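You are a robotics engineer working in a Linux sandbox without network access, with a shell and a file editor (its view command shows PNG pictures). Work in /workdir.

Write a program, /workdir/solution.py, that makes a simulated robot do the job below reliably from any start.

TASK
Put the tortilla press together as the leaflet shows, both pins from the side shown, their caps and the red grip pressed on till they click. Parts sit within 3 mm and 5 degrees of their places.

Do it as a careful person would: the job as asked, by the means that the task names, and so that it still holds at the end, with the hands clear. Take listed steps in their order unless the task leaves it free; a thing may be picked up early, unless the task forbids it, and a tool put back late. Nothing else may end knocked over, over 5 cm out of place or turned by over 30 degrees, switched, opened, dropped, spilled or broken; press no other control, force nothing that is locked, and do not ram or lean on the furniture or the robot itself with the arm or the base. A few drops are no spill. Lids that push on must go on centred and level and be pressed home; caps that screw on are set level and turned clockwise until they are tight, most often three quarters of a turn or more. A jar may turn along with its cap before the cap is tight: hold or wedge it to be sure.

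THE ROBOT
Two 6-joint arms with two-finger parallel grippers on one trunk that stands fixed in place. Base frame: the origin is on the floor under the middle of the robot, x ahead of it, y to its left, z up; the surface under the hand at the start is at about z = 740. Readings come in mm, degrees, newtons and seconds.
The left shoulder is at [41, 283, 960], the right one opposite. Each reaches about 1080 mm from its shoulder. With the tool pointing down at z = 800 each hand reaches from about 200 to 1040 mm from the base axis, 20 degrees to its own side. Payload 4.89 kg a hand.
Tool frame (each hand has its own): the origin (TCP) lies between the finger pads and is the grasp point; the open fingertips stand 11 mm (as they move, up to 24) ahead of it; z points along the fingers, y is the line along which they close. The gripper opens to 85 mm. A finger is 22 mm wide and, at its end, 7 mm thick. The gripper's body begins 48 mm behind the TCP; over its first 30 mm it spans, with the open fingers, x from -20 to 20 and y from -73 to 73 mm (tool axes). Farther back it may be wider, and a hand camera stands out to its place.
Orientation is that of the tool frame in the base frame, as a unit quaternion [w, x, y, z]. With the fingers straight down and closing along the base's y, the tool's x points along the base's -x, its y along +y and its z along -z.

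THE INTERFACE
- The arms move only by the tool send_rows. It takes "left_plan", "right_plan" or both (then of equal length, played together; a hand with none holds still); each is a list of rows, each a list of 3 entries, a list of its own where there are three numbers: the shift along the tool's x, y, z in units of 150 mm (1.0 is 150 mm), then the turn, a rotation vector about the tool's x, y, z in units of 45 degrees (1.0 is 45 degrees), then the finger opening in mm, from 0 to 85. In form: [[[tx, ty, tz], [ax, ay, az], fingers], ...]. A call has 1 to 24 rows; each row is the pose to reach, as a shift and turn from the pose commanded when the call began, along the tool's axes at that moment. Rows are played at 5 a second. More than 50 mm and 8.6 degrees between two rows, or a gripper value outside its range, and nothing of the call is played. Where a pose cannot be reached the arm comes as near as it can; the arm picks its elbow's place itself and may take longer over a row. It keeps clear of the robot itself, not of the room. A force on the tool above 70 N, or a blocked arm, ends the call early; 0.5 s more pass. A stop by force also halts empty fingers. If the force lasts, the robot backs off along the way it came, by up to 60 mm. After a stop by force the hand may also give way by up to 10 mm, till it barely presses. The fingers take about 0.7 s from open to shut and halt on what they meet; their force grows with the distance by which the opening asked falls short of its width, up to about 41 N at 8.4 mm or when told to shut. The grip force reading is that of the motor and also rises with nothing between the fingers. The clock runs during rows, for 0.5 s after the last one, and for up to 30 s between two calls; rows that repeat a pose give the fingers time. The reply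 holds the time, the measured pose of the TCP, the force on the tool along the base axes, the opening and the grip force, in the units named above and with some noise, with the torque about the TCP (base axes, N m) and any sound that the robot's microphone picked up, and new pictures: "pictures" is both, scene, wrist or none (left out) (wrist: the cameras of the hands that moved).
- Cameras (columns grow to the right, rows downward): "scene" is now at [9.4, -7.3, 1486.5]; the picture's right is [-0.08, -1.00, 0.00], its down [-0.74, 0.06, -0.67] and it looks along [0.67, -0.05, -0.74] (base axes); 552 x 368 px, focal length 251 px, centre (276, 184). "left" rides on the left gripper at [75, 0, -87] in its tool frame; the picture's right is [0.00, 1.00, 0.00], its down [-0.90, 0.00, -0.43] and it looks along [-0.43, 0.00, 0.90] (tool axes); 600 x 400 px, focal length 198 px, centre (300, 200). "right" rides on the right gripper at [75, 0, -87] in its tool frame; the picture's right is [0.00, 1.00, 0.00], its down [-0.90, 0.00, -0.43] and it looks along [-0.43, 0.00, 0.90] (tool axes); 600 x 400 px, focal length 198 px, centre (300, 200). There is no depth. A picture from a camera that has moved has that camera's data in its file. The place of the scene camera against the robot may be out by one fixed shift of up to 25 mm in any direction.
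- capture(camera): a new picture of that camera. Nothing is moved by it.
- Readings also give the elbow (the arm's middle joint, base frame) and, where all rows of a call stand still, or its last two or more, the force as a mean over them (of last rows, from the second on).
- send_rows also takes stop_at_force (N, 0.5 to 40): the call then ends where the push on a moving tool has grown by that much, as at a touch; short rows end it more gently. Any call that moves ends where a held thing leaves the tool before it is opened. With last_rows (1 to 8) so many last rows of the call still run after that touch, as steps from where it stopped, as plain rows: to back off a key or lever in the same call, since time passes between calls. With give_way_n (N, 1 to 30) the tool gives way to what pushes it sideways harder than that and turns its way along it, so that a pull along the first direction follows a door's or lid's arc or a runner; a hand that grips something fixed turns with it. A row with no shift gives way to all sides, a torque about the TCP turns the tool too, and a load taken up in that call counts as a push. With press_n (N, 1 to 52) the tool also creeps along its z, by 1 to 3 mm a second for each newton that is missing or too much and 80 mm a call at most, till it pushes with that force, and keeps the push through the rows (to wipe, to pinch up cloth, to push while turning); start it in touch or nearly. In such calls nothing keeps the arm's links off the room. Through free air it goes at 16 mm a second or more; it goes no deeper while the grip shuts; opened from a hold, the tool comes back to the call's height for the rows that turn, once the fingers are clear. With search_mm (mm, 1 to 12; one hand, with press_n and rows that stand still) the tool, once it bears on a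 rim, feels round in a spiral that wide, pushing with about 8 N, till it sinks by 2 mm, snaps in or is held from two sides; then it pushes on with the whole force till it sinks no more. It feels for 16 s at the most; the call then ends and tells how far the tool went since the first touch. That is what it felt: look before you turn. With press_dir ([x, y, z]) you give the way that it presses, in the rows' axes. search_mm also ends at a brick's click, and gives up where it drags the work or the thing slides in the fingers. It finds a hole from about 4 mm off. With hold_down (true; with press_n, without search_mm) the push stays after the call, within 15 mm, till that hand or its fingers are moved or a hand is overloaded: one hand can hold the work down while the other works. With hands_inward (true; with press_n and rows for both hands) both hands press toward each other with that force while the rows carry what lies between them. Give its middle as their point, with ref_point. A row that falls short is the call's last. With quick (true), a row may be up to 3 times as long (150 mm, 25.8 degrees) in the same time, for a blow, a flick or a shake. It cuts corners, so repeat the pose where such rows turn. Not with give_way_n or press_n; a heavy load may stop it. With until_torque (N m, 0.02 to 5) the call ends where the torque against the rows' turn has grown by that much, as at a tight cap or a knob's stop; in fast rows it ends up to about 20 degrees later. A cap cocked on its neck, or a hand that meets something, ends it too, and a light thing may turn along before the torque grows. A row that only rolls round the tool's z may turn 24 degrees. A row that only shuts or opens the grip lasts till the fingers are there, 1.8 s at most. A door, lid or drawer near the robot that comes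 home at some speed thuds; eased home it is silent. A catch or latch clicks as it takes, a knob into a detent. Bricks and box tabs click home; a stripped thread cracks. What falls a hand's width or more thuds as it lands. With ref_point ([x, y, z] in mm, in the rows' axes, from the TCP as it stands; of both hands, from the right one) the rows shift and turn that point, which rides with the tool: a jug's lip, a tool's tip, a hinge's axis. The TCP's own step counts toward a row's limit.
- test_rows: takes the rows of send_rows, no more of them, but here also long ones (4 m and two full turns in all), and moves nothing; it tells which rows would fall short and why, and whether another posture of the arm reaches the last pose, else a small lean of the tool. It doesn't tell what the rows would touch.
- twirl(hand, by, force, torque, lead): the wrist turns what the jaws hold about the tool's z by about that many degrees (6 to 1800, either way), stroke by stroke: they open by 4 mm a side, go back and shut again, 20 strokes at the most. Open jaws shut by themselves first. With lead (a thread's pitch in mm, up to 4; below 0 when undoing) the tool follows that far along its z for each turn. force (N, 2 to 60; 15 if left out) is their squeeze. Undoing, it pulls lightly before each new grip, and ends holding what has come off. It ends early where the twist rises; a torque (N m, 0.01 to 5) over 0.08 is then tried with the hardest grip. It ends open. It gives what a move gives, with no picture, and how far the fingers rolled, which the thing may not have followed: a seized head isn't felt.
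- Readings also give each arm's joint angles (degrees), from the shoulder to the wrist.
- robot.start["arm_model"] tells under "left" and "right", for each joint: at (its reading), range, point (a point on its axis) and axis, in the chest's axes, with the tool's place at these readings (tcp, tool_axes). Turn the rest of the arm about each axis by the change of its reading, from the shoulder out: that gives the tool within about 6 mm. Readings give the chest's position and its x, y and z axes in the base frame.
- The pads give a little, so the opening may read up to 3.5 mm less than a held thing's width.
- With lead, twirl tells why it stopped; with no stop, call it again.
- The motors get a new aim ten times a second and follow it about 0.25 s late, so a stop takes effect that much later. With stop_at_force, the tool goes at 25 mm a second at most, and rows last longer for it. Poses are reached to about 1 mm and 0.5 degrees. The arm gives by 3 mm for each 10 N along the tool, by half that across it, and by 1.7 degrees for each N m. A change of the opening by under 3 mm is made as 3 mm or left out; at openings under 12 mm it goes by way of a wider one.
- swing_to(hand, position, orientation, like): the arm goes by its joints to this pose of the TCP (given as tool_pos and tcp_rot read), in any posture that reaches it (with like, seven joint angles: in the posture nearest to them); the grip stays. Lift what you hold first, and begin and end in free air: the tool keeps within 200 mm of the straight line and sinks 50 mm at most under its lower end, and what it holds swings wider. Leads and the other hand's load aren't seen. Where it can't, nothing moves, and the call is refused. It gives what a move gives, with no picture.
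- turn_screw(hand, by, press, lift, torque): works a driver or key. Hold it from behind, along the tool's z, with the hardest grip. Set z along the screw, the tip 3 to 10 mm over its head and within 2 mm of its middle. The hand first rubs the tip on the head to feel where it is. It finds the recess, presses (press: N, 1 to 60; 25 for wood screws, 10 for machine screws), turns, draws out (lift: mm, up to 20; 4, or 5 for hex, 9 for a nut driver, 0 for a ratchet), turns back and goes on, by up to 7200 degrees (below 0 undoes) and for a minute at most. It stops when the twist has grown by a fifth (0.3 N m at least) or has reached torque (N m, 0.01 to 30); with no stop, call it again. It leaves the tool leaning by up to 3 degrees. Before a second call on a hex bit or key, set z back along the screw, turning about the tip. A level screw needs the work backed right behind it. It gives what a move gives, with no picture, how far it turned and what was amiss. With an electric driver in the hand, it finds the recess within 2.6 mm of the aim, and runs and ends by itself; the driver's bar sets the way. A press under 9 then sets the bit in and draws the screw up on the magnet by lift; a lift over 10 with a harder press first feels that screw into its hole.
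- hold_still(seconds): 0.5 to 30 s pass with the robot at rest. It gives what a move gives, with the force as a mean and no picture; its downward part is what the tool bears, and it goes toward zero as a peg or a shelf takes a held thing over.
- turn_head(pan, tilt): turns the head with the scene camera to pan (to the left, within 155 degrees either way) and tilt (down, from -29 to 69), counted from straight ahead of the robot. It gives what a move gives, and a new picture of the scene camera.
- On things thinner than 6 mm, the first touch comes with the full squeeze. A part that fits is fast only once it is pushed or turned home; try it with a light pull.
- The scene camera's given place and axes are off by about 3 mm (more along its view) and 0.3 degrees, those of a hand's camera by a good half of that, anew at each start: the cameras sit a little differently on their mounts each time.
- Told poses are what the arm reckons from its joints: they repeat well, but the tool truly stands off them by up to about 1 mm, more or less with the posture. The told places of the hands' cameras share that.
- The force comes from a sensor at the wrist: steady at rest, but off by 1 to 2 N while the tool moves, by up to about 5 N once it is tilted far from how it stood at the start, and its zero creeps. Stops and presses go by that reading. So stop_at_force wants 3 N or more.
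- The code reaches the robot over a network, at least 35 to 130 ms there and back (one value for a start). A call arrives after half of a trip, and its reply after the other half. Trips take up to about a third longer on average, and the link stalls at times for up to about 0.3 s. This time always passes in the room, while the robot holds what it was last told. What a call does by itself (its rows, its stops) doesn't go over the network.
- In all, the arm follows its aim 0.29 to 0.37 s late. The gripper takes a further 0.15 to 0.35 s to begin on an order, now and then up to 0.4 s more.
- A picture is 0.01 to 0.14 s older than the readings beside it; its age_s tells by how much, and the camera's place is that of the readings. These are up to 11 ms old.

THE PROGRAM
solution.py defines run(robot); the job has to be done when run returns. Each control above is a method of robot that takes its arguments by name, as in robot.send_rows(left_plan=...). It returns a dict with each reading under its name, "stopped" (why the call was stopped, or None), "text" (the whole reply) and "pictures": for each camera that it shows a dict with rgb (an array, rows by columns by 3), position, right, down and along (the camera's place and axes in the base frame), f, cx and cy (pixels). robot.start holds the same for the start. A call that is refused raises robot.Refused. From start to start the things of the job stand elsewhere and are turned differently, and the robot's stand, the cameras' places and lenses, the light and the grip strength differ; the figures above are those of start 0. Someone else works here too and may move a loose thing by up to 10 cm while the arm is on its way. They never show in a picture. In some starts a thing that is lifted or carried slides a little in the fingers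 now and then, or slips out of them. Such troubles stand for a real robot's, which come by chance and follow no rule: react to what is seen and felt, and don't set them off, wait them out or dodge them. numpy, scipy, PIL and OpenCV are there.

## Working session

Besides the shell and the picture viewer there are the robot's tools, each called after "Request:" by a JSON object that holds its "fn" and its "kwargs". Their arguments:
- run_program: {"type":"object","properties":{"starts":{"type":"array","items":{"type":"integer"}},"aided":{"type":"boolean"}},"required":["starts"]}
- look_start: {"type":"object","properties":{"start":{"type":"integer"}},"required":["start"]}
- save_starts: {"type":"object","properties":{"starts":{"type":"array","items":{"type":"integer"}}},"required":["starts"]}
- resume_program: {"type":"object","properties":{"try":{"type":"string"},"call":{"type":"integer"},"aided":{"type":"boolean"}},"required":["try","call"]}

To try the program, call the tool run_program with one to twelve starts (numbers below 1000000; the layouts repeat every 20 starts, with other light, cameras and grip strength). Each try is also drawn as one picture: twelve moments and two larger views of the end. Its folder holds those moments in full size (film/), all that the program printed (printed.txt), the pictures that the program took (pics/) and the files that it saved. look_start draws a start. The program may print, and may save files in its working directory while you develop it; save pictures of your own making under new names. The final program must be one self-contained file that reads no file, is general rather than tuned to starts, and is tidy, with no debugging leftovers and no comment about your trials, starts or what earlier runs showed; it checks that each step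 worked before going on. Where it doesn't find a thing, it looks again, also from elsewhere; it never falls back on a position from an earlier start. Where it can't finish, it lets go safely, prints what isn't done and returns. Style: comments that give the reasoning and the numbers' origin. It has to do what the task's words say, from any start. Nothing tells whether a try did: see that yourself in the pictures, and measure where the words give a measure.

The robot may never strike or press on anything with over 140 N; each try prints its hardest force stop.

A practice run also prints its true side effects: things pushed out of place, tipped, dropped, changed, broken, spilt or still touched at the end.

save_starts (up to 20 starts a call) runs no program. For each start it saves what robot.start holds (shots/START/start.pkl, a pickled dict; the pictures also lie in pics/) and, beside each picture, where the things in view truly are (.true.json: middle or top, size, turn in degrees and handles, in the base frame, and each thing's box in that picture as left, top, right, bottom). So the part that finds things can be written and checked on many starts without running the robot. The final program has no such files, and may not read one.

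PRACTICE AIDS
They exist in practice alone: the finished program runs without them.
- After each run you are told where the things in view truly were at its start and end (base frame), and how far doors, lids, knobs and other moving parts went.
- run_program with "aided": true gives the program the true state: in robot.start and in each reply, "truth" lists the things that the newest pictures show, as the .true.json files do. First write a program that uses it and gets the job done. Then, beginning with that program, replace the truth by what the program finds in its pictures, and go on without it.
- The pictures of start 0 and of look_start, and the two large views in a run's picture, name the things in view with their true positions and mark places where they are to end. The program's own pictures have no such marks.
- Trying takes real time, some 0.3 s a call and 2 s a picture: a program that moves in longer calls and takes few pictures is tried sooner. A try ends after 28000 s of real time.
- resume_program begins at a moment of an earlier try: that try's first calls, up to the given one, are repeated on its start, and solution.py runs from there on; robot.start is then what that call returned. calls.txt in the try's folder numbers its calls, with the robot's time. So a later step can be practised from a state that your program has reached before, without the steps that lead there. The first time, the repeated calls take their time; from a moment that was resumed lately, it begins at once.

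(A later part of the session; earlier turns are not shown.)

Request:
{"fn": "run_program", "kwargs": {"starts": [72,73,74,75,76,77,78,79,80,81,82,83], "aided": true}}

```text
start 72: the program ran to its end; ended at 1172 s after 553 calls; force stops 0; side effects: none; picture: runs/027_start72/film.png
truly, at the start (base frame, mm): press base middle [609.0, -49.0, 774.0], turned 83.0 degrees; press plate middle [533.0, 183.0, 753.0], turned 0.0 degrees; press lever middle [597.0, -315.0, 762.0], turned -26.0 degrees; hinge pin middle [767.0, -261.0, 755.0], turned -94.0 degrees; hinge pin middle [816.0, -264.0, 755.0], turned -94.0 degrees; lever grip middle [836.0, -374.0, 752.0], turned 170.0 degrees; pin cap middle [525.0, 315.0, 748.0], turned 57.0 degrees; pin cap middle [815.0, 297.0, 748.0], turned 68.0 degrees; narrow drying board middle [594.0, -321.0, 747.0], turned -116.0 degrees; instruction leaflet middle [971.0, 328.0, 873.0], turned -98.0 degrees; pin rest middle [792.0, -263.0, 746.0], turned -94.0 degrees
truly, at the end (base frame, mm): press base middle [506.0, -67.0, 774.0], turned -86.0 degrees; press plate middle [493.0, -68.0, 776.0], turned -86.0 degrees; press lever middle [505.0, -67.0, 797.0], turned -86.0 degrees; hinge pin middle [407.0, -77.0, 773.0], turned -164.0 degrees; hinge pin middle [607.0, -64.0, 797.0], turned -176.0 degrees; lever grip middle [407.0, -74.0, 797.0], turned -4.0 degrees; pin cap middle [605.0, -30.0, 797.0], turned -177.0 degrees; pin cap middle [405.0, -43.0, 773.0], turned -25.0 degrees; narrow drying board middle [594.0, -322.0, 747.0], turned -116.0 degrees; pin rest middle [792.0, -263.0, 746.0], turned -94.0 degrees
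383s Looking again: [test] dropped the plate's cap.
568s Looking again: [test] dropped the lever.
717s Looking again: [test] dropped the lever's pin.
906s Looking again: [test] dropped the lever's cap.
1172s The press is put together.

start 73: the program ran to its end; ended at 2509 s after 1401 calls; force stops 0; side effects: none; picture: runs/027_start73/film.png
truly, at the start (base frame, mm): press base middle [757.0, -91.0, 774.0], turned -81.0 degrees; press plate middle [769.0, 170.0, 753.0], turned 39.0 degrees; press lever middle [541.0, -308.0, 762.0], turned -9.0 degrees; hinge pin middle [816.0, -265.0, 755.0], turned -102.0 degrees; hinge pin middle [865.0, -275.0, 755.0], turned -102.0 degrees; lever grip middle [694.0, -368.0, 752.0], turned -160.0 degrees; pin cap middle [717.0, 333.0, 748.0], turned 59.0 degrees; pin cap middle [816.0, 332.0, 748.0], turned 56.0 degrees; narrow drying board middle [540.0, -315.0, 747.0], turned -99.0 degrees; pin rest middle [841.0, -270.0, 746.0], turned -102.0 degrees
truly, at the end (base frame, mm): press base middle [476.0, 90.0, 774.0], turned -84.0 degrees; press plate middle [463.0, 85.0, 776.0], turned -87.0 degrees; press lever middle [473.0, 98.0, 797.0], turned -89.0 degrees; hinge pin middle [377.0, 78.0, 773.0], turned 5.0 degrees; hinge pin middle [576.0, 92.0, 797.0], turned -176.0 degrees; lever grip middle [694.0, -368.0, 752.0], turned -160.0 degrees; pin cap middle [617.0, 55.0, 748.0], turned 148.0 degrees; narrow drying board middle [539.0, -315.0, 747.0], turned -99.0 degrees; pin rest middle [844.0, -269.0, 746.0], turned -102.0 degrees
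176s Looking again: [test] dropped the plate.
389s Looking again: [test] dropped the plate's cap.
567s Looking again: [test] dropped the lever.
708s Looking again: [test] dropped the lever's pin.
864s Looking again: the cap lies too near the press.
1327s Looking again: the base does not follow the hand.
1775s Looking again: the base does not follow the hand.
1930s Looking again: the base is not where it was.
2002s Looking again: the plate's cap did not click.
2069s Looking again: the plate's cap did not click.
2136s Looking again: the plate's cap did not click.
2202s Looking again: the plate's cap did not click.
2240s Looking again: the plate's cap may lie under the press.
2399s Looking again: the plate's cap did not click.
2466s Looking again: the plate's cap did not click.
2509s Not done: plate, plate's cap, lever, lever's pin, lever's cap, grip.

start 74: the program ran to its end; ended at 1514 s after 720 calls; force stops 0; side effects: none; picture: runs/027_start74/film.png
truly, at the start (base frame, mm): press base middle [639.0, 80.0, 774.0], turned 88.0 degrees; press plate middle [572.0, 308.0, 753.0], turned 87.0 degrees; press lever middle [513.0, -199.0, 762.0], turned 34.0 degrees; hinge pin middle [723.0, -93.0, 755.0], turned -123.0 degrees; hinge pin middle [765.0, -120.0, 755.0], turned -123.0 degrees; lever grip middle [883.0, -221.0, 752.0], turned -162.0 degrees; pin cap middle [621.0, 472.0, 748.0], turned 98.0 degrees; pin cap middle [718.0, 411.0, 748.0], turned 68.0 degrees; narrow drying board middle [517.0, -205.0, 747.0], turned -56.0 degrees; instruction leaflet middle [939.0, 226.0, 873.0], turned -109.0 degrees; pin rest middle [744.0, -107.0, 746.0], turned -123.0 degrees
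truly, at the end (base frame, mm): press base middle [597.0, 100.0, 774.0], turned -85.0 degrees; press plate middle [583.0, 99.0, 776.0], turned -86.0 degrees; press lever middle [596.0, 100.0, 797.0], turned -86.0 degrees; hinge pin middle [697.0, 106.0, 797.0], turned -174.0 degrees; hinge pin middle [498.0, 89.0, 772.0], turned -35.0 degrees; lever grip middle [498.0, 93.0, 797.0], turned 95.0 degrees; pin cap middle [695.0, 139.0, 797.0], turned -174.0 degrees; pin cap middle [495.0, 123.0, 773.0], turned -174.0 degrees; narrow drying board middle [517.0, -205.0, 747.0], turned -56.0 degrees; pin rest middle [744.0, -107.0, 746.0], turned -123.0 degrees
292s Looking again: [test] dropped the plate.
388s Looking again: [test] dropped the plate's pin.
440s Looking again: the pin lies too near the press.
821s Looking again: [test] dropped the lever.
969s Looking again: [test] dropped the lever's pin.
1251s Looking again: [test] dropped the grip.
1321s Looking again: the left hand did not get where it should.
1343s Looking again: the left hand did not get where it should.
1514s The press is put together.

start 75: the program ran to its end; ended at 1254 s after 593 calls; force stops 0; side effects: none; picture: runs/027_start75/film.png
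truly, at the start (base frame, mm): press base middle [649.0, -34.0, 774.0], turned -112.0 degrees; press plate middle [594.0, 218.0, 753.0], turned 92.0 degrees; press lever middle [472.0, -323.0, 762.0], turned -11.0 degrees; hinge pin middle [650.0, -261.0, 755.0], turned -75.0 degrees; hinge pin middle [698.0, -248.0, 755.0], turned -75.0 degrees; lever grip middle [660.0, -364.0, 752.0], turned 155.0 degrees; pin cap middle [603.0, 352.0, 748.0], turned 75.0 degrees; pin cap middle [672.0, 348.0, 748.0], turned 107.0 degrees; pin rest middle [674.0, -254.0, 746.0], turned -75.0 degrees; instruction leaflet middle [931.0, 219.0, 873.0], turned -86.0 degrees; narrow drying board middle [470.0, -331.0, 747.0], turned -101.0 degrees
truly, at the end (base frame, mm): press base middle [522.0, -7.0, 774.0], turned -93.0 degrees; press plate middle [509.0, -7.0, 776.0], turned -93.0 degrees; press lever middle [520.0, -7.0, 797.0], turned -92.0 degrees; hinge pin middle [422.0, -5.0, 773.0], turned 177.0 degrees; hinge pin middle [622.0, -14.0, 797.0], turned -3.0 degrees; lever grip middle [423.0, -3.0, 797.0], turned 86.0 degrees; pin cap middle [624.0, 19.0, 797.0], turned -2.0 degrees; pin cap middle [424.0, 29.0, 773.0], turned 179.0 degrees; narrow drying board middle [471.0, -331.0, 747.0], turned -101.0 degrees; pin rest middle [674.0, -254.0, 746.0], turned -75.0 degrees
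95s Looking again: the fingers missed the base.
231s Looking again: [test] dropped the plate.
358s Looking again: [test] dropped the plate's pin.
522s Looking again: [test] dropped the plate's cap.
801s Looking again: [test] dropped the lever's pin.
983s Looking again: [test] dropped the lever's cap.
1254s The press is put together.

start 76: the program ran to its end; ended at 1799 s after 948 calls; force stops 0; side effects: none; picture: runs/027_start76/film.png
truly, at the start (base frame, mm): press base middle [689.0, -76.0, 774.0], turned 91.0 degrees; press plate middle [688.0, 155.0, 753.0], turned 101.0 degrees; press lever middle [457.0, -237.0, 762.0], turned -29.0 degrees; hinge pin middle [636.0, -266.0, 755.0], turned -66.0 degrees; hinge pin middle [682.0, -246.0, 755.0], turned -66.0 degrees; lever grip middle [594.0, -469.0, 752.0], turned -165.0 degrees; pin cap middle [659.0, 292.0, 748.0], turned 129.0 degrees; pin cap middle [539.0, 241.0, 748.0], turned 114.0 degrees; pin rest middle [659.0, -256.0, 746.0], turned -66.0 degrees; narrow drying board middle [453.0, -244.0, 747.0], turned -119.0 degrees
truly, at the end (base frame, mm): press base middle [477.0, -1.0, 774.0], turned -95.0 degrees; press plate middle [463.0, 0.0, 776.0], turned -95.0 degrees; press lever middle [474.0, -9.0, 797.0], turned -90.0 degrees; hinge pin middle [377.0, 5.0, 772.0], turned -180.0 degrees; hinge pin middle [576.0, -11.0, 797.0], turned -2.0 degrees; lever grip middle [594.0, -469.0, 752.0], turned -165.0 degrees; pin cap middle [560.0, 79.0, 748.0], turned -71.0 degrees; narrow drying board middle [453.0, -244.0, 747.0], turned -119.0 degrees; pin rest middle [659.0, -256.0, 746.0], turned -66.0 degrees
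310s Looking again: [test] dropped the plate.
529s Looking again: [test] dropped the plate's cap.
780s Looking again: [test] dropped the lever's pin.
966s Looking again: [test] dropped the lever's cap.
1028s Looking again: the cap is not where it was.
1078s Looking again: the cap lies too near the press.
1140s Looking again: the fingers met something at the base.
1180s Looking again: the fingers met something at the base.
1218s Looking again: the fingers met something at the base.
1255s Looking again: the fingers met something at the base.
1289s Looking again: the base is not where it was.
1332s Looking again: the fingers met something at the base.
1364s Looking again: the base is not where it was.
1408s Looking again: the fingers met something at the base.
1446s Looking again: the fingers met something at the base.
1483s Looking again: the fingers met something at the base.
1517s Looking again: the base is not where it was.
1560s Looking again: the fingers met something at the base.
1592s Looking again: the base is not where it was.
1636s Looking again: the fingers met something at the base.
1669s Looking again: the base is not where it was.
1710s Looking again: the fingers met something at the base.
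1749s Looking again: the fingers met something at the base.
1787s Looking again: the fingers met something at the base.
1798s Not done: plate, plate's pin, plate's cap, lever, lever's pin, lever's cap, grip.

start 77: the program ran to its end; ended at 1369 s after 642 calls; force stops 0; side effects: none; picture: runs/027_start77/film.png
truly, at the start (base frame, mm): press base middle [670.0, -68.0, 774.0], turned 82.0 degrees; press plate middle [556.0, 169.0, 753.0], turned 155.0 degrees; press lever middle [499.0, -343.0, 762.0], turned -1.0 degrees; hinge pin middle [739.0, -248.0, 755.0], turned -101.0 degrees; hinge pin middle [788.0, -258.0, 755.0], turned -101.0 degrees; lever grip middle [820.0, -377.0, 752.0], turned 178.0 degrees; pin cap middle [611.0, 361.0, 748.0], turned 87.0 degrees; pin cap middle [636.0, 323.0, 748.0], turned 94.0 degrees; instruction leaflet middle [848.0, 329.0, 873.0], turned -82.0 degrees; narrow drying board middle [499.0, -351.0, 747.0], turned -91.0 degrees; pin rest middle [764.0, -253.0, 746.0], turned -101.0 degrees
truly, at the end (base frame, mm): press base middle [475.0, -65.0, 774.0], turned -88.0 degrees; press plate middle [461.0, -66.0, 776.0], turned -88.0 degrees; press lever middle [473.0, -64.0, 797.0], turned -88.0 degrees; hinge pin middle [375.0, -71.0, 772.0], turned -142.0 degrees; hinge pin middle [575.0, -64.0, 797.0], turned -180.0 degrees; lever grip middle [375.0, -68.0, 797.0], turned -2.0 degrees; pin cap middle [574.0, -30.0, 797.0], turned 1.0 degrees; pin cap middle [374.0, -38.0, 773.0], turned 0.0 degrees; narrow drying board middle [500.0, -351.0, 747.0], turned -91.0 degrees; pin rest middle [765.0, -253.0, 746.0], turned -101.0 degrees; instruction leaflet middle [848.0, 329.0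, 873.0], turned -82.0 degrees
313s Looking again: [test] dropped the plate.
533s Looking again: [test] dropped the plate's cap.
729s Looking again: [test] dropped the lever.
873s Looking again: [test] dropped the lever's pin.
1035s Looking again: the cap is not where it was.
1088s Looking again: the cap is not where it was.
1369s The press is put together.

start 78: the program ran to its end; ended at 1157 s after 558 calls; force stops 0; side effects: none; picture: runs/027_start78/film.png
truly, at the start (base frame, mm): press base middle [711.0, -11.0, 774.0], turned 90.0 degrees; press plate middle [677.0, 203.0, 753.0], turned -13.0 degrees; press lever middle [576.0, -260.0, 762.0], turned 17.0 degrees; hinge pin middle [706.0, -268.0, 755.0], turned -74.0 degrees; hinge pin middle [755.0, -254.0, 755.0], turned -74.0 degrees; lever grip middle [732.0, -348.0, 752.0], turned -178.0 degrees; pin cap middle [516.0, 308.0, 748.0], turned 81.0 degrees; pin cap middle [704.0, 397.0, 748.0], turned 92.0 degrees; pin rest middle [730.0, -261.0, 746.0], turned -74.0 degrees; narrow drying board middle [578.0, -267.0, 747.0], turned -73.0 degrees; instruction leaflet middle [927.0, 357.0, 873.0], turned -92.0 degrees
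truly, at the end (base frame, mm): press base middle [505.0, 9.0, 774.0], turned -88.0 degrees; press plate middle [492.0, 9.0, 776.0], turned -88.0 degrees; press lever middle [504.0, 9.0, 797.0], turned -88.0 degrees; hinge pin middle [406.0, 3.0, 772.0], turned -178.0 degrees; hinge pin middle [606.0, 10.0, 797.0], turned -177.0 degrees; lever grip middle [406.0, 6.0, 797.0], turned 4.0 degrees; pin cap middle [605.0, 44.0, 797.0], turned 2.0 degrees; pin cap middle [405.0, 37.0, 772.0], turned -177.0 degrees; narrow drying board middle [578.0, -267.0, 747.0], turned -73.0 degrees; pin rest middle [730.0, -254.0, 746.0], turned -79.0 degrees
39s Looking again: the fingers missed the base.
363s Looking again: the pin slipped out of the fingers.
810s Looking again: [test] dropped the lever's cap.
987s Looking again: [test] dropped the grip.
1157s The press is put together.

start 79: the program ran to its end; ended at 1688 s after 836 calls; force stops 1, the hardest at 95 N; side effects: none; picture: runs/027_start79/film.png
truly, at the start (base frame, mm): press base middle [649.0, -118.0, 774.0], turned 92.0 degrees; press plate middle [566.0, 123.0, 753.0], turned -53.0 degrees; press lever middle [556.0, -354.0, 762.0], turned -17.0 degrees; hinge pin middle [742.0, -304.0, 755.0], turned -108.0 degrees; hinge pin middle [790.0, -320.0, 755.0], turned -108.0 degrees; lever grip middle [834.0, -462.0, 752.0], turned 162.0 degrees; pin cap middle [693.0, 300.0, 748.0], turned 80.0 degrees; pin cap middle [691.0, 366.0, 748.0], turned 54.0 degrees; narrow drying board middle [554.0, -361.0, 747.0], turned -107.0 degrees; pin rest middle [766.0, -312.0, 746.0], turned -108.0 degrees
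truly, at the end (base frame, mm): press base middle [528.0, -16.0, 774.0], turned -84.0 degrees; press plate middle [514.0, -18.0, 776.0], turned -84.0 degrees; press lever middle [527.0, -17.0, 797.0], turned -84.0 degrees; hinge pin middle [429.0, -29.0, 772.0], turned -2.0 degrees; hinge pin middle [628.0, -9.0, 797.0], turned 6.0 degrees; lever grip middle [430.0, -27.0, 797.0], turned -85.0 degrees; pin cap middle [625.0, 25.0, 797.0], turned -174.0 degrees; pin cap middle [425.0, 4.0, 773.0], turned 6.0 degrees; narrow drying board middle [553.0, -359.0, 747.0], turned -109.0 degrees; pin rest middle [766.0, -312.0, 746.0], turned -108.0 degrees
98s Looking again: the fingers missed the base.
337s Looking again: [test] dropped the plate.
545s Looking again: [test] dropped the plate's cap.
810s Looking again: [test] dropped the lever's pin.
860s Looking again: the pin lies too near the press.
1004s Looking again: the pin slipped out of the fingers.
1230s Looking again: [test] dropped the lever's cap.
1442s Looking again: [test] dropped the grip.
1509s Looking again: stopped in row 23 (left hand): the force on the tool passed its limit at 95 N (the readings are from after the stop) (hand on the other arm); the commanded pose is now the measured one.
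1688s The press is put together.

start 80: the program ran to its end; ended at 1414 s after 684 calls; force stops 0; side effects: none; picture: runs/027_start80/film.png
truly, at the start (base frame, mm): press base middle [723.0, -45.0, 774.0], turned -83.0 degrees; press plate middle [723.0, 216.0, 753.0], turned 17.0 degrees; press lever middle [581.0, -316.0, 762.0], turned -19.0 degrees; hinge pin middle [788.0, -255.0, 755.0], turned -99.0 degrees; hinge pin middle [838.0, -263.0, 755.0], turned -99.0 degrees; lever grip middle [785.0, -377.0, 752.0], turned 147.0 degrees; pin cap middle [548.0, 320.0, 748.0], turned 114.0 degrees; pin cap middle [773.0, 411.0, 748.0], turned 65.0 degrees; narrow drying board middle [579.0, -323.0, 747.0], turned -109.0 degrees; instruction leaflet middle [961.0, 313.0, 873.0], turned -95.0 degrees; pin rest middle [813.0, -259.0, 746.0], turned -99.0 degrees
truly, at the end (base frame, mm): press base middle [637.0, 100.0, 774.0], turned -87.0 degrees; press plate middle [624.0, 98.0, 776.0], turned -87.0 degrees; press lever middle [635.0, 99.0, 797.0], turned 93.0 degrees; hinge pin middle [668.0, -253.0, 746.0], turned 167.0 degrees; hinge pin middle [538.0, 92.0, 772.0], turned 7.0 degrees; lever grip middle [785.0, -377.0, 752.0], turned 147.0 degrees; pin cap middle [536.0, 126.0, 772.0], turned 3.0 degrees; pin cap middle [419.0, 27.0, 748.0], turned -64.0 degrees; narrow drying board middle [591.0, -318.0, 747.0], turned -113.0 degrees; pin rest middle [814.0, -259.0, 746.0], turned -99.0 degrees
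146s Looking again: [test] dropped the plate.
268s Looking again: [test] dropped the plate's pin.
337s Looking again: the fingers missed the pin.
506s Looking again: [test] dropped the plate's cap.
688s Looking again: [test] dropped the lever.
828s Looking again: the fingers missed the pin.
895s Looking again: the fingers missed the pin.
960s Looking again: the fingers missed the pin.
1026s Looking again: the fingers missed the pin.
1092s Looking again: the fingers missed the pin.
1124s Looking again: the lever's pin may lie under the press.
1239s Looking again: the right hand did not get where it should.
1306s Looking again: the fingers missed the pin.
1373s Looking again: the fingers missed the pin.
1414s Not done: lever, lever's pin, lever's cap, grip.

start 81: the program ran to its end; ended at 1154 s after 568 calls; force stops 0; side effects: none; picture: runs/027_start81/film.png
truly, at the start (base frame, mm): press base middle [578.0, -109.0, 774.0], turned 90.0 degrees; press plate middle [689.0, 187.0, 753.0], turned 62.0 degrees; press lever middle [550.0, -356.0, 762.0], turned -10.0 degrees; hinge pin middle [668.0, -315.0, 755.0], turned -102.0 degrees; hinge pin middle [717.0, -325.0, 755.0], turned -102.0 degrees; lever grip middle [832.0, -325.0, 752.0], turned 160.0 degrees; pin cap middle [574.0, 347.0, 748.0], turned 92.0 degrees; pin cap middle [745.0, 343.0, 748.0], turned 52.0 degrees; narrow drying board middle [549.0, -363.0, 747.0], turned -100.0 degrees; pin rest middle [692.0, -320.0, 746.0], turned -102.0 degrees
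truly, at the end (base frame, mm): press base middle [536.0, 11.0, 774.0], turned -95.0 degrees; press plate middle [522.0, 12.0, 776.0], turned -96.0 degrees; press lever middle [534.0, 13.0, 797.0], turned -96.0 degrees; hinge pin middle [436.0, 18.0, 773.0], turned -172.0 degrees; hinge pin middle [635.0, -1.0, 797.0], turned -8.0 degrees; lever grip middle [437.0, 22.0, 797.0], turned -94.0 degrees; pin cap middle [439.0, 51.0, 773.0], turned -78.0 degrees; pin cap middle [639.0, 32.0, 797.0], turned 175.0 degrees; narrow drying board middle [549.0, -363.0, 747.0], turned -100.0 degrees; pin rest middle [692.0, -321.0, 746.0], turned -102.0 degrees
41s Looking again: the fingers missed the base.
354s Looking again: [test] dropped the plate's pin.
628s Looking again: [test] dropped the lever.
734s Looking again: no pin is in sight.
796s Looking again: the pin is not where it was.
1154s The press is put together.

start 82: the program ran to its end; ended at 1583 s after 802 calls; force stops 0; side effects: none; picture: runs/027_start82/film.png
truly, at the start (base frame, mm): press base middle [588.0, 11.0, 774.0], turned -78.0 degrees; press plate middle [609.0, 243.0, 753.0], turned -101.0 degrees; press lever middle [671.0, -276.0, 762.0], turned 6.0 degrees; hinge pin middle [842.0, -74.0, 755.0], turned -54.0 degrees; hinge pin middle [882.0, -45.0, 755.0], turned -54.0 degrees; lever grip middle [906.0, -266.0, 752.0], turned 175.0 degrees; pin cap middle [559.0, 396.0, 748.0], turned 122.0 degrees; pin cap middle [675.0, 440.0, 748.0], turned 127.0 degrees; narrow drying board middle [672.0, -283.0, 747.0], turned -84.0 degrees; pin rest middle [862.0, -60.0, 746.0], turned -54.0 degrees
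truly, at the end (base frame, mm): press base middle [539.0, 95.0, 774.0], turned -84.0 degrees; press plate middle [526.0, 93.0, 776.0], turned -84.0 degrees; press lever middle [538.0, 94.0, 797.0], turned -84.0 degrees; hinge pin middle [640.0, 102.0, 797.0], turned -175.0 degrees; hinge pin middle [441.0, 82.0, 773.0], turned -164.0 degrees; lever grip middle [441.0, 84.0, 797.0], turned 96.0 degrees; pin cap middle [437.0, 115.0, 773.0], turned 5.0 degrees; pin cap middle [636.0, 135.0, 797.0], turned 6.0 degrees; narrow drying board middle [672.0, -283.0, 747.0], turned -84.0 degrees
87s Looking again: the base is not where it was.
214s Looking again: the plate slipped out of the fingers.
335s Looking again: [test] dropped the plate's pin.
385s Looking again: the pin is not where it was.
431s Looking again: the pin lies too near the press.
915s Looking again: [test] dropped the lever's pin.
996s Looking again: the pin lies too near the press.
1215s Looking again: [test] dropped the lever's cap.
1394s Looking again: [test] dropped the grip.
1583s The press is put together.

start 83: the program ran to its end; ended at 2940 s after 1565 calls; force stops 0; side effects: none; picture: runs/027_start83/film.png
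truly, at the start (base frame, mm): press base middle [812.0, -115.0, 774.0], turned -95.0 degrees; press plate middle [666.0, 180.0, 753.0], turned -29.0 degrees; press lever middle [567.0, -363.0, 762.0], turned 19.0 degrees; hinge pin middle [834.0, -279.0, 755.0], turned -121.0 degrees; hinge pin middle [877.0, -305.0, 755.0], turned -121.0 degrees; lever grip middle [734.0, -368.0, 752.0], turned -180.0 degrees; pin cap middle [732.0, 375.0, 748.0], turned 58.0 degrees; pin cap middle [782.0, 371.0, 748.0], turned 124.0 degrees; narrow drying board middle [569.0, -370.0, 747.0], turned -71.0 degrees; pin rest middle [855.0, -292.0, 746.0], turned -121.0 degrees; instruction leaflet middle [917.0, 310.0, 873.0], turned -91.0 degrees
truly, at the end (base frame, mm): press base middle [476.0, -91.0, 774.0], turned -98.0 degrees; press plate middle [463.0, -87.0, 776.0], turned -98.0 degrees; press lever middle [473.0, -99.0, 797.0], turned -94.0 degrees; hinge pin middle [575.0, -108.0, 797.0], turned 173.0 degrees; hinge pin middle [377.0, -78.0, 773.0], turned -9.0 degrees; lever grip middle [636.0, -70.0, 752.0], turned 90.0 degrees; pin cap middle [579.0, -75.0, 798.0], turned 170.0 degrees; pin cap middle [382.0, -45.0, 773.0], turned -9.0 degrees; narrow drying board middle [569.0, -370.0, 747.0], turned -71.0 degrees; pin rest middle [855.0, -292.0, 746.0], turned -121.0 degrees; instruction leaflet middle [917.0, 310.0, 873.0], turned -91.0 degrees
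72s Looking again: the fingers missed the base.
302s Looking again: [test] dropped the plate's pin.
477s Looking again: [test] dropped the plate's cap.
710s Looking again: the pin lies too near the press.
1062s Looking again: [test] dropped the grip.
1109s Looking again: the grip lies too near the press.
1244s Looking again: the pin is not where it was.
1310s Looking again: the pin is not where it was.
1387s Looking again: the pin does not lie in the fingers as it should.
1464s Looking again: the cap is not where it was.
1514s Looking again: the cap lies too near the press.
1578s Looking again: the fingers met something at the base.
1731s Looking again: the cap is not where it was.
1766s Looking again: the plate's cap may lie under the press.
1900s Looking again: the cap lies too near the press.
2017s Looking again: the cap lies too near the press.
2080s Looking again: the fingers met something at the base.
2138s Looking again: the fingers met something at the base.
2228s Looking again: the base is not where it was.
2266s Looking again: the base is not where it was.
2310s Looking again: the fingers met something at the base.
2400s Looking again: the base is not where it was.
2442s Looking again: the fingers met something at the base.
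2929s Looking again: the base does not follow the hand.
2940s Not done: plate, plate's pin, plate's cap, grip.
```

```bash
cd /workdir && grep -n -B32 -A6 "95 N" runs/027_start79/log.txt | cut -c1-230 | grep -v "recognise" | head -50; echo ------; grep -n -B14 -A3 "did not get" runs/027_start74/log.txt | cut -c1-230 | grep -v recognise | head -50
```

```text
251-== ('press_home', "lever's cap") 1340s #666 cpu 201
252-   1348s #668 play l [621.8  56.7 803.9] F [0.4 1.2 0.8] gap 0.0  
253-   1354s #670 play r [633.5 -70.2 804.8] F [-1.5 -2.7  1.2] gap 0.0  
254-   1361s #676 play l [622.3  56.4 805.2] F [-4.4 23.1  1.9] gap 0.0 r [633.8 -69.1 805.4] F [ -2.1 -24.8   1.8] gap 0.0  ['heard: snap']
255-  fit 3095 inspect [162, 163] base 0.55 e [ 0.3  0.1 -0.2] 0.4 t0 | plate 0.93 e [0.1 0.1 0.4] 0.5 t0 | pin 0.69 e [-0.7 -0.2  0.9] -83.3 t90 | cap 0.95 e [-0.2  0.6 -0.1] 89.8 t90 | lever 0.83 e [-0.1  0.1 -0.2] -0.4 t90 | pi
256-  off plate [0.9 0.3] plate's pin [0.  0.9] plate's cap [0. 1.] lever [1.7 0.1] lever's pin [0.8 0.7] lever's cap [0. 0.]
257-== ('centre', 'lever') 1375s #682 cpu 202
258-   1389s #686 play r [541.1 -15.3 815. ] F [-1.2 -1.1  0.7] gap 44.1  
259-  fit 3096 inspect [164, 165] base 0.55 e [ 0.1  0.  -0.2] 0.4 t0 | plate 0.93 e [-0.  -0.   0.3] 0.6 t0 | pin 0.67 e [-0.7 -0.5  0.8] -82.2 t90 | cap 0.94 e [-0.2  0.4 -0.2] 89.9 t90 | lever 0.80 e [-0.3  0.  -0.2] 0.1 t90 | 
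260-  off plate [0.9 0.3] plate's pin [0.1 0.8] plate's cap [0.1 1. ] lever [1.4 0.1] lever's pin [0.7 0.5] lever's cap [0.1 0.5]
261-== ('slide_on', 'grip') 1407s #695 cpu 202
265-  refine 3135 [167, 166, 168] grip 0.99 e [ 0.6  1.6 -0.7] -0.3 t90 [99 89] slant 0
266-  fit 3137 find [168] grip 0.99 e [ 0.5  1.8 -0.8] -0.2 t90
267-   1425s #704 play r [ 830.  -459.1  769.2] F [-1.8 -1.  -0.1] gap 43.3  
268-  DROP grip row 19 of 22 [358.3 -31.9 816.2]
269-Looking again: [test] dropped the grip.
270-  fit 3138 inspect [175, 176] base 0.56 e [ 0.3  1.3 -0.4] 0.4 t0 | plate 0.97 e [0.2 1.5 0.1] 0.4 t0 | pin 0.76 e [-0.6  1.2  0.7] -82.3 t90 | cap 0.62 e [-0.6  1.7 -0.3] 89.9 t90 | lever 0.88 e [-0.1  0.9 -0.4] 0.3 t90 | pin
271-  fit 3139 inspect [175, 176] base 0.56 e [ 0.3  1.3 -0.4] 0.4 t0 | plate 0.97 e [0.2 1.5 0.2] 0.4 t0 | pin 0.76 e [-0.6  1.2  0.7] -82.3 t90 | cap 0.62 e [-0.6  1.7 -0.3] 89.9 t90 | lever 0.87 e [-0.1  0.9 -0.4] 0.3 t90 | pin
272-  fit 3140 inspect [175, 176] base 0.56 e [ 0.3  1.3 -0.3] 0.4 t0 | plate 0.94 e [0.2 1.5 0.2] 0.4 t0 | pin 0.76 e [-0.6  1.2  0.7] -82.3 t90 | cap 0.62 e [-0.6  1.7 -0.3] 89.9 t90 | lever 0.82 e [-0.1  0.7 -0.4] 0.4 t90 | pin
273-  off plate [0.6 0.2] plate's pin [0.2 0.8] plate's cap [0.  1.5] lever [1.3 0. ] lever's pin [0.5 0.3] lever's cap [0.1 0.2]
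274-== ('slide_on', 'grip') 1477s #731 cpu 207
279-  refine 3237 [178, 177] grip 0.98 e [ 0.5  0.7 -0.6] -179.7 t90 [97 97 97 97 96] slant 0
280-  refine 3298 [178, 177, 179] grip 0.98 e [ 0.3  0.6 -0.6] -179.8 t90 [97 89 97 97 90] slant 0
281-  fit 3303 find [179] grip 0.98 e [ 0.2  0.6 -0.6] -179.8 t90
282-   1501s #740 play r [366.9  20.7 769.9] F [-1.  -0.7  0.2] gap 42.4  
283:   1509s #742 play l [415.2  80.9 853.3] F [3.  1.1 2.3] gap 0.0 stopped in row 23 (left hand): the force on the tool passed its limit at 95 N (the readings are from after the stop) (hand on the other arm); the commanded pose 
284:Looking again: stopped in row 23 (left hand): the force on the tool passed its limit at 95 N (the readings are from after the stop) (hand on the other arm); the commanded pose is now the measured one.
285:   1514s #743 play l [482.  339.3 938. ] F [-0.2 -0.3  0.3] gap 0.0  ['stops so far: 1, the hardest at 95 N']
286:   1516s #744 play l [480.7 339.3 939.3] F [ 0.  -0.3  0. ] gap 0.0  ['stops so far: 1, the hardest at 95 N']
287:   1521s #745 play r [ 820.4 -470.9  777.6] F [-1.7 -0.8 -0.1] gap 25.2  ['stops so far: 1, the hardest at 95 N']
288:   1522s #746 play r [ 821.  -471.1  764.7] F [-0.9 -0.1  0.3] gap 25.2 TOUCH ['stops so far: 1, the hardest at 95 N']
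289:   1524s #747 play r [ 821.  -471.1  764.7] F [-0.9 -0.5  0.1] gap 36.8  ['stops so far: 1, the hardest at 95 N']
290:   1526s #748 play r [ 820.4 -470.9  795. ] F [-1.  -0.7 -0.2] gap 36.8  ['stops so far: 1, the hardest at 95 N']
291:   1530s #749 play r [ 479.8 -340.2  939.8] F [-1.1 -0.7  0. ] gap 36.8  ['stops so far: 1, the hardest at 95 N']
292:   1531s #750 play r [ 479.8 -340.2  939.7] F [-0.8 -1.2  0.2] gap 36.8  ['stops so far: 1, the hardest at 95 N']
293:   1534s #751 play l [ 480.   169.1 1030. ] F [0.  0.3 0.5] gap 84.8  ['stops so far: 1, the hardest at 95 N']
294:   1536s #752 play r [ 479.7 -169.1 1029.5] F [-1.1 -0.7  0. ] gap 85.3  ['stops so far: 1, the hardest at 95 N']
295:   1539s #755 play l [ 660.1  169.7 1029.3] F [-0.1  0.1  0.7] gap 84.8  ['stops so far: 1, the hardest at 95 N']
296:   1541s #756 play r [ 660.3 -169.6 1029.7] F [-1.3 -0.6  0.1] gap 85.3  ['stops so far: 1, the hardest at 95 N']
297:   1544s #759 play l [ 840.5  170.4 1030.4] F [-0.8  0.   0.5] gap 84.8  ['stops so far: 1, the hardest at 95 N']
298:   1546s #760 play r [ 840.  -170.2 1029.6] F [-1.6 -0.3  0. ] gap 85.3  ['stops so far: 1, the hardest at 95 N']
299:   1550s #763 play l [479.7 339.8 939. ] F [0.  0.1 1. ] gap 84.8  ['stops so far: 1, the hardest at 95 N']
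300:   1553s #764 play r [542.7 -14.5 864.9] F [-0.8 -0.6  0.5] gap 85.3  ['stops so far: 1, the hardest at 95 N']
301:   1555s #766 play r [661.3  -3.1 864.7] F [-1.3 -0.7 -0.4] gap 85.3  ['stops so far: 1, the hardest at 95 N']
302-  fit 3304 inspect [186, 187] base 0.56 e [ 0.3  1.3 -0.4] 0.3 t0 | plate 0.97 e [0.1 1.3 0.1] 0.3 t0 | pin 0.75 e [-0.6  1.   0.6] -82.4 t90 | cap 0.88 e [-0.3  1.7 -0.4] 89.9 t90 | lever 0.87 e [-0.2  0.7 -0.4] 0.4 t90 | pin
303-  fit 3305 inspect [186, 187] base 0.56 e [ 0.3  1.3 -0.4] 0.4 t0 | plate 0.97 e [0.1 1.3 0.1] 0.3 t0 | pin 0.75 e [-0.6  1.   0.6] -82.3 t90 | cap 0.88 e [-0.3  1.7 -0.4] 89.9 t90 | lever 0.86 e [-0.2  0.7 -0.4] 0.5 t90 | pin
304-  fit 3306 inspect [186, 187] base 0.56 e [ 0.3  1.3 -0.4] 0.3 t0 | plate 0.96 e [0.1 1.3 0.1] 0.5 t0 | pin 0.74 e [-0.6  1.1  0.7] -82.3 t90 | cap 0.88 e [-0.3  1.7 -0.4] 89.9 t90 | lever 0.81 e [-0.2  0.9 -0.4] 0.3 t90 | pin
305-  off plate [0.7 0.3] plate's pin [0.1 0.8] plate's cap [0.1 1.2] lever [1.5 0.1] lever's pin [0.5 0.2] lever's cap [0.1 0.2]
306-== ('slide_on', 'grip') 1555s #767 cpu 220
307:   1558s #768 play l [479.9 339.6 939. ] F [ 0.2 -0.3  0.6] gap 84.8  ['stops so far: 1, the hardest at 95 N']
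------
235-  fit 2432 inspect [150, 151] base 0.56 e [1.2 0.3 0. ] -0.4 t0 | plate 0.97 e [ 0.9 -0.   0.5] -0.1 t0 | pin 0.72 e [ 1.  -0.2  1. ] -74.8 t90 | cap 0.67 e [ 0.3 -0.1 -0. ] -91.0 t90 | lever 0.90 e [ 0.2 -0.2  0. ] -0.0 t90 |
236-  off plate [1.6 0.4] plate's pin [0.5 1.1] plate's cap [0.3 0.9] lever [0.6 0.4] lever's pin [0.8 0.6] lever's cap [0.1 0.5]
237-== ('slide_on', 'grip') 1290s #612 cpu 171
244-  refine 2539 [153, 152] grip 0.99 e [ 1.4  0.1 -0.5] 89.7 t90 [98 99 98 99 99] slant 0
245-  refine 2600 [153, 152, 154] grip 0.99 e [ 1.3  0.1 -0.3] 89.8 t90 [98 89 98 98 92] slant 0
246-  fit 2605 find [154] grip 0.99 e [ 1.  -0.1 -0.3] 89.8 t90
247-   1313s #621 play r [456.5 164.8 769.7] F [-0.1  0.3  0.8] gap 42.9  
248-   1321s #623 play l [481.4 211.8 868.8] F [-4.3 23.6 15.9] gap 0.0  ['left hand out of reach, approached as far as the arm can: row 19 (row 19: the arm would meet the other arm; short by 8.0 mm and 5.0 degrees)']
249:Looking again: the left hand did not get where it should.
250-   1322s #624 play l [481.2 211.1 868.8] F [-4.4 21.  12.6] gap 0.0  ['left hand out of reach, approached as far as the arm can: row 1 (row 1: the arm would meet the other arm; short by 34.0 mm and 0.0 degrees)']
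251-   1323s #625 play l [481.2 210.7 868.9] F [-3.3 18.9 10. ] gap 0.0  ['left hand out of reach, approached as far as the arm can: row 1 (row 1: the arm would meet the other arm; short by 34.0 mm and 0.0 degrees)']
252-   1330s #627 play r [ 878.4 -223.3  770.4] F [0.  0.6 1.4] gap 25.2 TOUCH 
253:Looking again: the left hand did not get where it should.
254-  fit 2606 inspect [161, 162] base 0.54 e [ 1.4 -0.1  0. ] -0.3 t0 | plate 0.98 e [ 1.1 -0.3  0.5] -0.1 t0 | pin 0.74 e [ 0.1 -0.1  1. ] -69.7 t90 | cap 0.92 e [ 0.3 -0.7  0. ] -91.0 t90 | lever 0.94 e [ 0.7 -0.8  0. ] 0.3 t90
255-  fit 2607 inspect [161, 162] base 0.54 e [ 1.4 -0.1  0. ] -0.3 t0 | plate 0.98 e [ 1.1 -0.3  0.5] -0.1 t0 | pin 0.74 e [ 0.1 -0.1  1. ] -69.7 t90 | cap 0.92 e [ 0.3 -0.7  0. ] -91.0 t90 | lever 0.94 e [ 0.7 -0.8  0. ] 0.3 t90
256-  fit 2608 inspect [161, 162] base 0.55 e [ 1.4 -0.1  0. ] -0.3 t0 | plate 0.97 e [ 1.1 -0.3  0.5] -0.1 t0 | pin 0.73 e [ 0.1 -0.1  1. ] -69.7 t90 | cap 0.92 e [ 0.3 -0.7  0. ] -91.0 t90 | lever 0.86 e [ 0.7 -1.   0. ] 0.4 t90
```

```bash
cd /workdir && grep -A46 "cap lies too near" runs/027_start73/log.txt | grep -v recognise | cut -c1-260 | head -48; echo -----; grep -B12 -A14 -m1 "cap lies too near" runs/027_start76/log.txt | grep -v recognise | cut -c1-260
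```

```text
Looking again: the cap lies too near the press.
  work place [490 -75 740] from [536.8  -3.6 740. ] -91.52617109497923
  fit 2345 inspect [111, 112] base 0.58 e [ 2.  -0.5  0.2] -0.5 t0 | plate 0.94 e [ 1.5 -0.3  0.7] 0.3 t0 | pin 0.72 e [ 1.6 -0.7  0.1] 79.4 t90 | cap 1.00 e [1.8 0.1 0.2] 94.2 t90 | lever 0.80 e [ 1.7 -1.1  0.2] -0.0 t90 | pin 0.93 e [ 1.6 -0.5  0.1] 78.5 t90
   907s #435 play r [602.8  -4.8 815.3] F [-0.3  0.1 -0.2] gap 37.6  
  fit 2346 inspect [113, 114] base 0.35 e [ 1.4 -2.8  0.2] 1.3 t0 | plate 0.93 e [ 1.1 -0.4  0.7] 2.2 t0 | pin 0.27 e [-0.3 -4.9  0.2] 73.1 t89 | cap 0.07 e [-0.4 -4.5  0.2] 101.1 t89 | lever 0.83 e [ 1.3 -0.2  0.2] -0.3 t90 | pin 0.93 e [ 1.1 -1.   0.3] 88.4 
   924s #446 play r [575.9 -44.6 814.9] F [ 0.6 -0.1 -0.2] gap 38.1  
  fit 2347 inspect [115, 116] base 0.36 e [ 1.7 -2.9  0.1] 0.7 t0 | plate 0.88 e [ 1.4 -1.6  0.6] 2.9 t0 | pin 0.23 e [ 0.2 -4.9  0.1] 82.3 t89 | lever 0.80 e [ 1.4 -0.6  0.1] -0.8 t90 | pin 0.89 e [ 1.2 -1.2  0.2] 89.0 t90
   942s #457 play r [559.  -71.2 815.1] F [0.  0.3 0. ] gap 38.1  
  fit 2348 inspect [117, 118] base 0.38 e [ 1.6 -2.8 -0.1] 0.7 t0 | plate 0.88 e [ 1.3 -1.9  0.5] 4.8 t0 | pin 0.20 e [ 0.1 -4.7  0. ] 83.4 t89 | lever 0.83 e [ 1.2 -0.3 -0.1] 0.1 t90 | pin 0.88 e [ 1.5 -1.  -0.2] 89.5 t90
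   960s #468 play r [559.1 -71.1 815.2] F [-0.3  0.4  0.6] gap 38.1  
  fit 2349 inspect [119, 120] base 0.39 e [ 2.1 -2.4 -0.1] 0.6 t0 | plate 0.88 e [ 1.5 -2.1  0.4] 6.2 t0 | pin 0.23 e [ 0.4 -4.3 -0. ] 84.3 t89 | lever 0.80 e [ 1.5 -0.9 -0.1] 0.0 t90 | pin 0.89 e [ 1.5 -1.1 -0.1] 89.2 t89
   978s #479 play r [559.5 -70.6 815. ] F [-0.1 -0.2  0.2] gap 38.5  
  fit 2350 inspect [121, 122] base 0.48 e [ 1.8 -2.  -0.1] 0.3 t0 | plate 0.87 e [ 1.1 -1.7  0.4] 7.5 t0 | pin 0.43 e [ 0.8 -1.  -0.2] 83.9 t89 | lever 0.80 e [ 2.1 -0.7 -0.1] -0.4 t90 | pin 0.90 e [ 2.2 -1.1 -0.1] 89.3 t90
   997s #490 play r [558.7 -70.7 815.3] F [ 0.3  0.  -0.1] gap 38.1  
  fit 2351 inspect [123, 124] base 0.58 e [ 1.8 -0.9 -0.1] -0.3 t0 | plate 0.85 e [ 1.  -1.8  0.5] 8.6 t0 | pin 0.36 e [ 1.  -0.5 -0.1] 83.3 t89 | lever 0.76 e [ 1.9 -0.4 -0. ] -0.6 t90 | pin 0.87 e [ 2.1 -0.7 -0. ] 89.0 t90
   1014s #501 play r [559.  -70.3 815.2] F [ 0.  -0.3  0.1] gap 38.1  
  fit 2352 inspect [125, 126] base 0.55 e [ 1.9 -0.7 -0.1] -0.4 t0 | plate 0.86 e [ 1.1 -2.2  0.4] 10.2 t0 | pin 0.39 e [ 1.2 -0.6 -0.1] 83.2 t89 | lever 0.78 e [ 2.2 -0.2 -0.1] -0.6 t90 | pin 0.94 e [ 1.9 -1.1  0.1] 88.7 t90
   1032s #512 play r [558.9 -70.3 814.9] F [ 0.  -0.1  0. ] gap 38.1  
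  fit 2353 inspect [127, 128] base 0.58 e [ 1.9 -0.8 -0. ] -0.3 t0 | plate 0.86 e [ 1.2 -2.6  0.5] 11.8 t0 | pin 0.27 e [ 0.6 -0.7  0.1] 83.0 t89 | lever 0.75 e [ 2.1 -0.4 -0. ] -0.5 t90 | pin 0.92 e [ 2.1 -0.7  0.1] 88.8 t90
   1050s #523 play r [559.2 -70.  814.8] F [ 0.  -0.1  0.3] gap 38.1  
  fit 2354 inspect [129, 130] base 0.53 e [ 1.8 -0.7 -0. ] -0.4 t0 | plate 0.85 e [ 1.2 -2.4  0.5] 11.3 t0 | pin 0.34 e [ 1.2 -0.7 -0. ] 83.2 t89 | lever 0.75 e [ 2.1 -0.  -0. ] -0.8 t90 | pin 0.93 e [ 2.  -0.8  0.2] 88.6 t89
   1068s #534 play r [558.7 -70.4 815.1] F [0. 0. 0.] gap 38.5  
  fit 2355 inspect [131, 132] base 0.58 e [ 1.7 -0.8 -0. ] -0.3 t0 | plate 0.88 e [ 1.  -2.8  0.5] 12.2 t0 | pin 0.32 e [ 1.   0.2 -0. ] 83.1 t89 | lever 0.72 e [ 2.  -0.8 -0. ] 0.1 t90 | pin 0.91 e [ 2.  -0.8  0.1] 89.8 t89
   1086s #545 play r [559.3 -70.6 814.8] F [-0.1  0.   0. ] gap 37.6  
  fit 2356 inspect [133, 134] base 0.54 e [ 1.9 -0.8 -0. ] -0.4 t0 | plate 0.89 e [ 1.1 -2.7  0.5] 12.2 t0 | pin 0.31 e [ 1.1  0.3 -0. ] 83.1 t89 | lever 0.71 e [ 2.  -0.5 -0. ] -0.0 t90 | pin 0.93 e [ 2. -1.  0.] 89.9 t90
   1103s #556 play r [559.  -70.5 815.2] F [0.8 0.5 0.3] gap 38.1  
  fit 2357 inspect [135, 136] base 0.57 e [ 2.  -0.9 -0.1] -0.3 t0 | plate 0.87 e [ 1.2 -3.   0.5] 12.6 t0 | pin 0.31 e [ 1.2 -0.1 -0.1] 82.1 t89 | lever 0.77 e [ 2.1 -0.4 -0.1] -0.6 t90 | pin 0.77 e [ 2.3 -0.9 -0.1] 89.4 t90
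   1122s #567 play r [559.1 -70.1 815.2] F [ 0.3 -0.1  0.1] gap 38.5  
  fit 2358 inspect [137, 138] base 0.55 e [ 1.8 -0.6  0. ] -0.3 t0 | plate 0.88 e [ 1.2 -2.5  0.5] 12.5 t0 | pin 0.31 e [1.1 0.1 0. ] 82.3 t89 | lever 0.68 e [ 2.1 -0.7  0. ] 0.1 t90 | pin 0.93 e [ 2.  -0.8  0.1] 89.6 t90
   1140s #578 play r [559.3 -70.2 814.6] F [0.7 0.2 0.5] gap 38.1  
  fit 2359 inspect [139, 140] base 0.55 e [ 1.7 -1.   0. ] -0.2 t0 | plate 0.87 e [ 1.  -3.   0.5] 12.5 t0 | pin 0.31 e [ 1.  -0.1 -0. ] 82.2 t89 | lever 0.75 e [ 2.  -0.5  0. ] -0.6 t90 | pin 0.93 e [ 1.8 -1.   0.1] 89.9 t90
   1157s #589 play r [559.4 -70.  814.8] F [0.6 0.2 0.1] gap 38.1  
  fit 2360 inspect [141, 142] base 0.59 e [ 1.7 -0.8 -0.1] -0.3 t0 | plate 0.89 e [ 0.9 -2.9  0.4] 12.8 t0 | pin 0.31 e [ 1.  -0.1 -0.1] 82.2 t89 | lever 0.68 e [ 1.9 -1.2 -0.1] -0.7 t90 | pin 0.93 e [ 1.8 -0.7  0.1] 89.6 t89
   1175s #600 play r [559.3 -70.5 815.2] F [ 0.5  0.1 -0.3] gap 38.1  
  fit 2361 inspect [143, 144] base 0.54 e [ 1.9 -0.9 -0. ] -0.2 t0 | plate 0.88 e [ 1.1 -2.9  0.5] 12.8 t0 | pin 0.33 e [ 1.1 -0.1 -0. ] 82.2 t89 | lever 0.69 e [ 2. -1.  0.] -0.7 t90 | pin 0.93 e [ 2.  -0.9  0.2] 89.5 t89
   1194s #611 play r [559.1 -70.  815. ] F [0.2 0.2 0.1] gap 37.6  
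  fit 2362 inspect [145, 146] base 0.56 e [ 1.6 -0.8 -0.1] -0.3 t0 | plate 0.86 e [ 0.8 -2.6  0.5] 12.0 t0 | pin 0.32 e [ 0.9  0.2 -0.1] 81.1 t89 | lever 0.75 e [ 1.8  0.  -0. ] -0.7 t90 | pin 0.93 e [ 1.7 -0.7  0.1] 89.6 t89
   1212s #622 play r [558.9 -70.4 814.7] F [0.3 0.  0.3] gap 38.1  
  fit 2363 inspect [147, 148] base 0.57 e [ 1.6 -0.9  0.1] -0.2 t0 | plate 0.87 e [ 1.  -2.7  0.6] 11.9 t0 | pin 0.26 e [0.5 0.1 0.2] 81.0 t89 | lever 0.78 e [ 2.  -0.4  0.1] -0.5 t90 | pin 0.95 e [ 1.9 -0.6  0.2] 89.9 t90
   1229s #633 play r [559.2 -70.  814.9] F [0.8 0.  0.1] gap 37.6  
  fit 2364 inspect [149, 150] base 0.56 e [ 1.9 -0.8 -0.1] -0.2 t0 | plate 0.88 e [ 1.1 -2.7  0.4] 12.4 t0 | pin 0.35 e [ 1.1 -0.1 -0.1] 81.2 t89 | lever 0.69 e [ 2.1 -0.6 -0.1] 0.1 t90 | pin 0.94 e [ 2.1 -0.7 -0.1] 90.0 t90
   1247s #644 play r [559.1 -69.9 815.2] F [0.4 0.2 0.2] gap 38.1  
  fit 2365 inspect [151, 152] base 0.62 e [ 1.9 -0.8 -0.1] -0.2 t0 | plate 0.87 e [ 1.1 -2.7  0.5] 12.9 t0 | pin 0.33 e [ 1.1 -0.  -0.1] 80.2 t89 | lever 0.75 e [ 1.9 -0.5 -0. ] -0.4 t90 | pin 0.92 e [ 2.2 -0.5 -0.1] 90.1 t90
   1265s #655 play r [559.  -70.8 814.8] F [ 0.6 -0.2  0.3] gap 37.6  
  fit 2366 inspect [153, 154] base 0.58 e [ 1.8 -0.9 -0.1] -0.2 t0 | plate 0.86 e [ 1.  -2.8  0.4] 12.5 t0 | pin 0.33 e [ 0.9 -0.  -0.1] 80.0 t89 | lever 0.60 e [ 2.  -1.7 -0.1] 0.8 t90 | pin 0.90 e [ 2.3 -0.6 -0.1] 90.4 t90
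   1283s #666 play r [558.9 -69.9 815. ] F [0.6 0.  0.1] gap 38.1  
  fit 2367 inspect [155, 156] base 0.62 e [ 1.8 -0.8 -0.2] -0.2 t0 | plate 0.87 e [ 1.  -2.8  0.3] 12.9 t0 | pin 0.26 e [ 1.  -0.1 -0.2] 80.0 t89 | lever 0.76 e [ 1.9 -0.5 -0.2] -0.4 t90 | pin 0.94 e [ 2.1 -0.4 -0.1] 91.1 t90
-----
  fit 2491 find [113] cap 0.00 e [  9.3 -43.9 -25. ] 2.8 t90
Looking again: the cap is not where it was.
  fit 2492 inspect [120, 121] base 0.51 e [ 1.  -0.6 -0.1] 0.3 t0 | plate 0.94 e [ 0.  -0.2  0.4] 0.2 t0 | pin 0.68 e [-0.3 -0.5  0.9] -42.5 t90 | cap 0.76 e [-0.1  0.3 -0.1] 94.9 t90 | lever 0.78 e [ 0.9 -0.7 -0.1] -0.4 t90 | pin 0.88 e [ 1.1  0.  -0.3] -91.0
  off plate [0.2 0. ] plate's pin [0.2 0.7] plate's cap [0.  0.1] lever [0.5 0.3] lever's pin [0.6 0.3]
== ('slide_on', "lever's cap") 1064s #502 cpu 158
  refine 2825 [123, 122] cap 0.73 e [-0.1  0.4  0. ] -1.4 t90 [73 72 67 38 36] slant 0
Looking again: the cap lies too near the press.
  work place [475 -45 740] from [476.   38.3 740. ] -87.67284506860057
  fit 2886 inspect [130, 131] base 0.52 e [ 1.  -0.7 -0.1] 0.3 t0 | plate 0.94 e [-0.1 -0.2  0.4] 0.1 t0 | pin 0.67 e [-0.3 -0.5  0.9] -42.7 t90 | cap 0.76 e [-0.2  0.3 -0.1] 94.8 t90 | lever 0.75 e [ 0.7 -0.6 -0.1] -0.5 t90 | pin 0.92 e [ 1.  -0.  -0.4] -91.0
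   1122s #531 play l [542.6  41.2 815.3] F [ 0.7  1.5 -0.8] gap 38.0  
  fit 2887 inspect [132, 133] base 0.32 e [ 0.1 -3.9 -0.1] 2.7 t0 | plate 0.91 e [ 0.2 -0.4  0.4] 3.6 t0 | pin 0.17 e [-1.4 -8.6  1. ] 83.7 t90 | cap 0.08 e [ -2.  -13.1  -0.2] 112.3 t90 | lever 0.72 e [ 0.5 -0.4 -0.2] -0.0 t90 | pin 0.91 e [ 0.7 -0.4 -0.4] -8
   1140s #542 play l [376.5  -1.5 797.7] F [0.6 0.6 0. ] gap 65.9 TOUCH 
Looking again: the fingers met something at the base.
  work place [640 -75 740] from [476.1  -4.8 740. ] -92.2635421829137
  fit 2888 inspect [140, 141] base 0.30 e [-0.  -3.6 -0.3] 2.8 t0 | plate 0.93 e [0.1 0.9 0.1] 1.4 t0 | lever 0.73 e [ 0.2  0.1 -0.3] -0.0 t90 | pin 0.89 e [ 0.4 -0.1 -0.5] -89.7 t89 | cap 0.00 e [ 18.1 -56.4  48.6] 158.8 t90
   1180s #566 play r [377.   -0.8 796.8] F [-0.9 -0.8  0.4] gap 66.4 TOUCH 
Looking again: the fingers met something at the base.
  work place [640 -75 740] from [476.   -4.5 740. ] -92.15982744539866
  fit 2889 inspect [148, 149] base 0.32 e [-0.  -4.2 -0.4] 3.2 t0 | plate 0.93 e [0.1 0.6 0.1] 1.2 t0 | lever 0.71 e [ 0.1 -0.  -0.4] -0.0 t90 | pin 0.89 e [ 0.3 -0.1 -0.6] -89.5 t89 | cap 0.00 e [ 18.  -56.5  48.6] 159.2 t90
   1218s #590 play r [376.9  -2.2 797.2] F [-0.1 -1.3  0.4] gap 66.4 TOUCH 
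Looking again: the fingers met something at the base.
```

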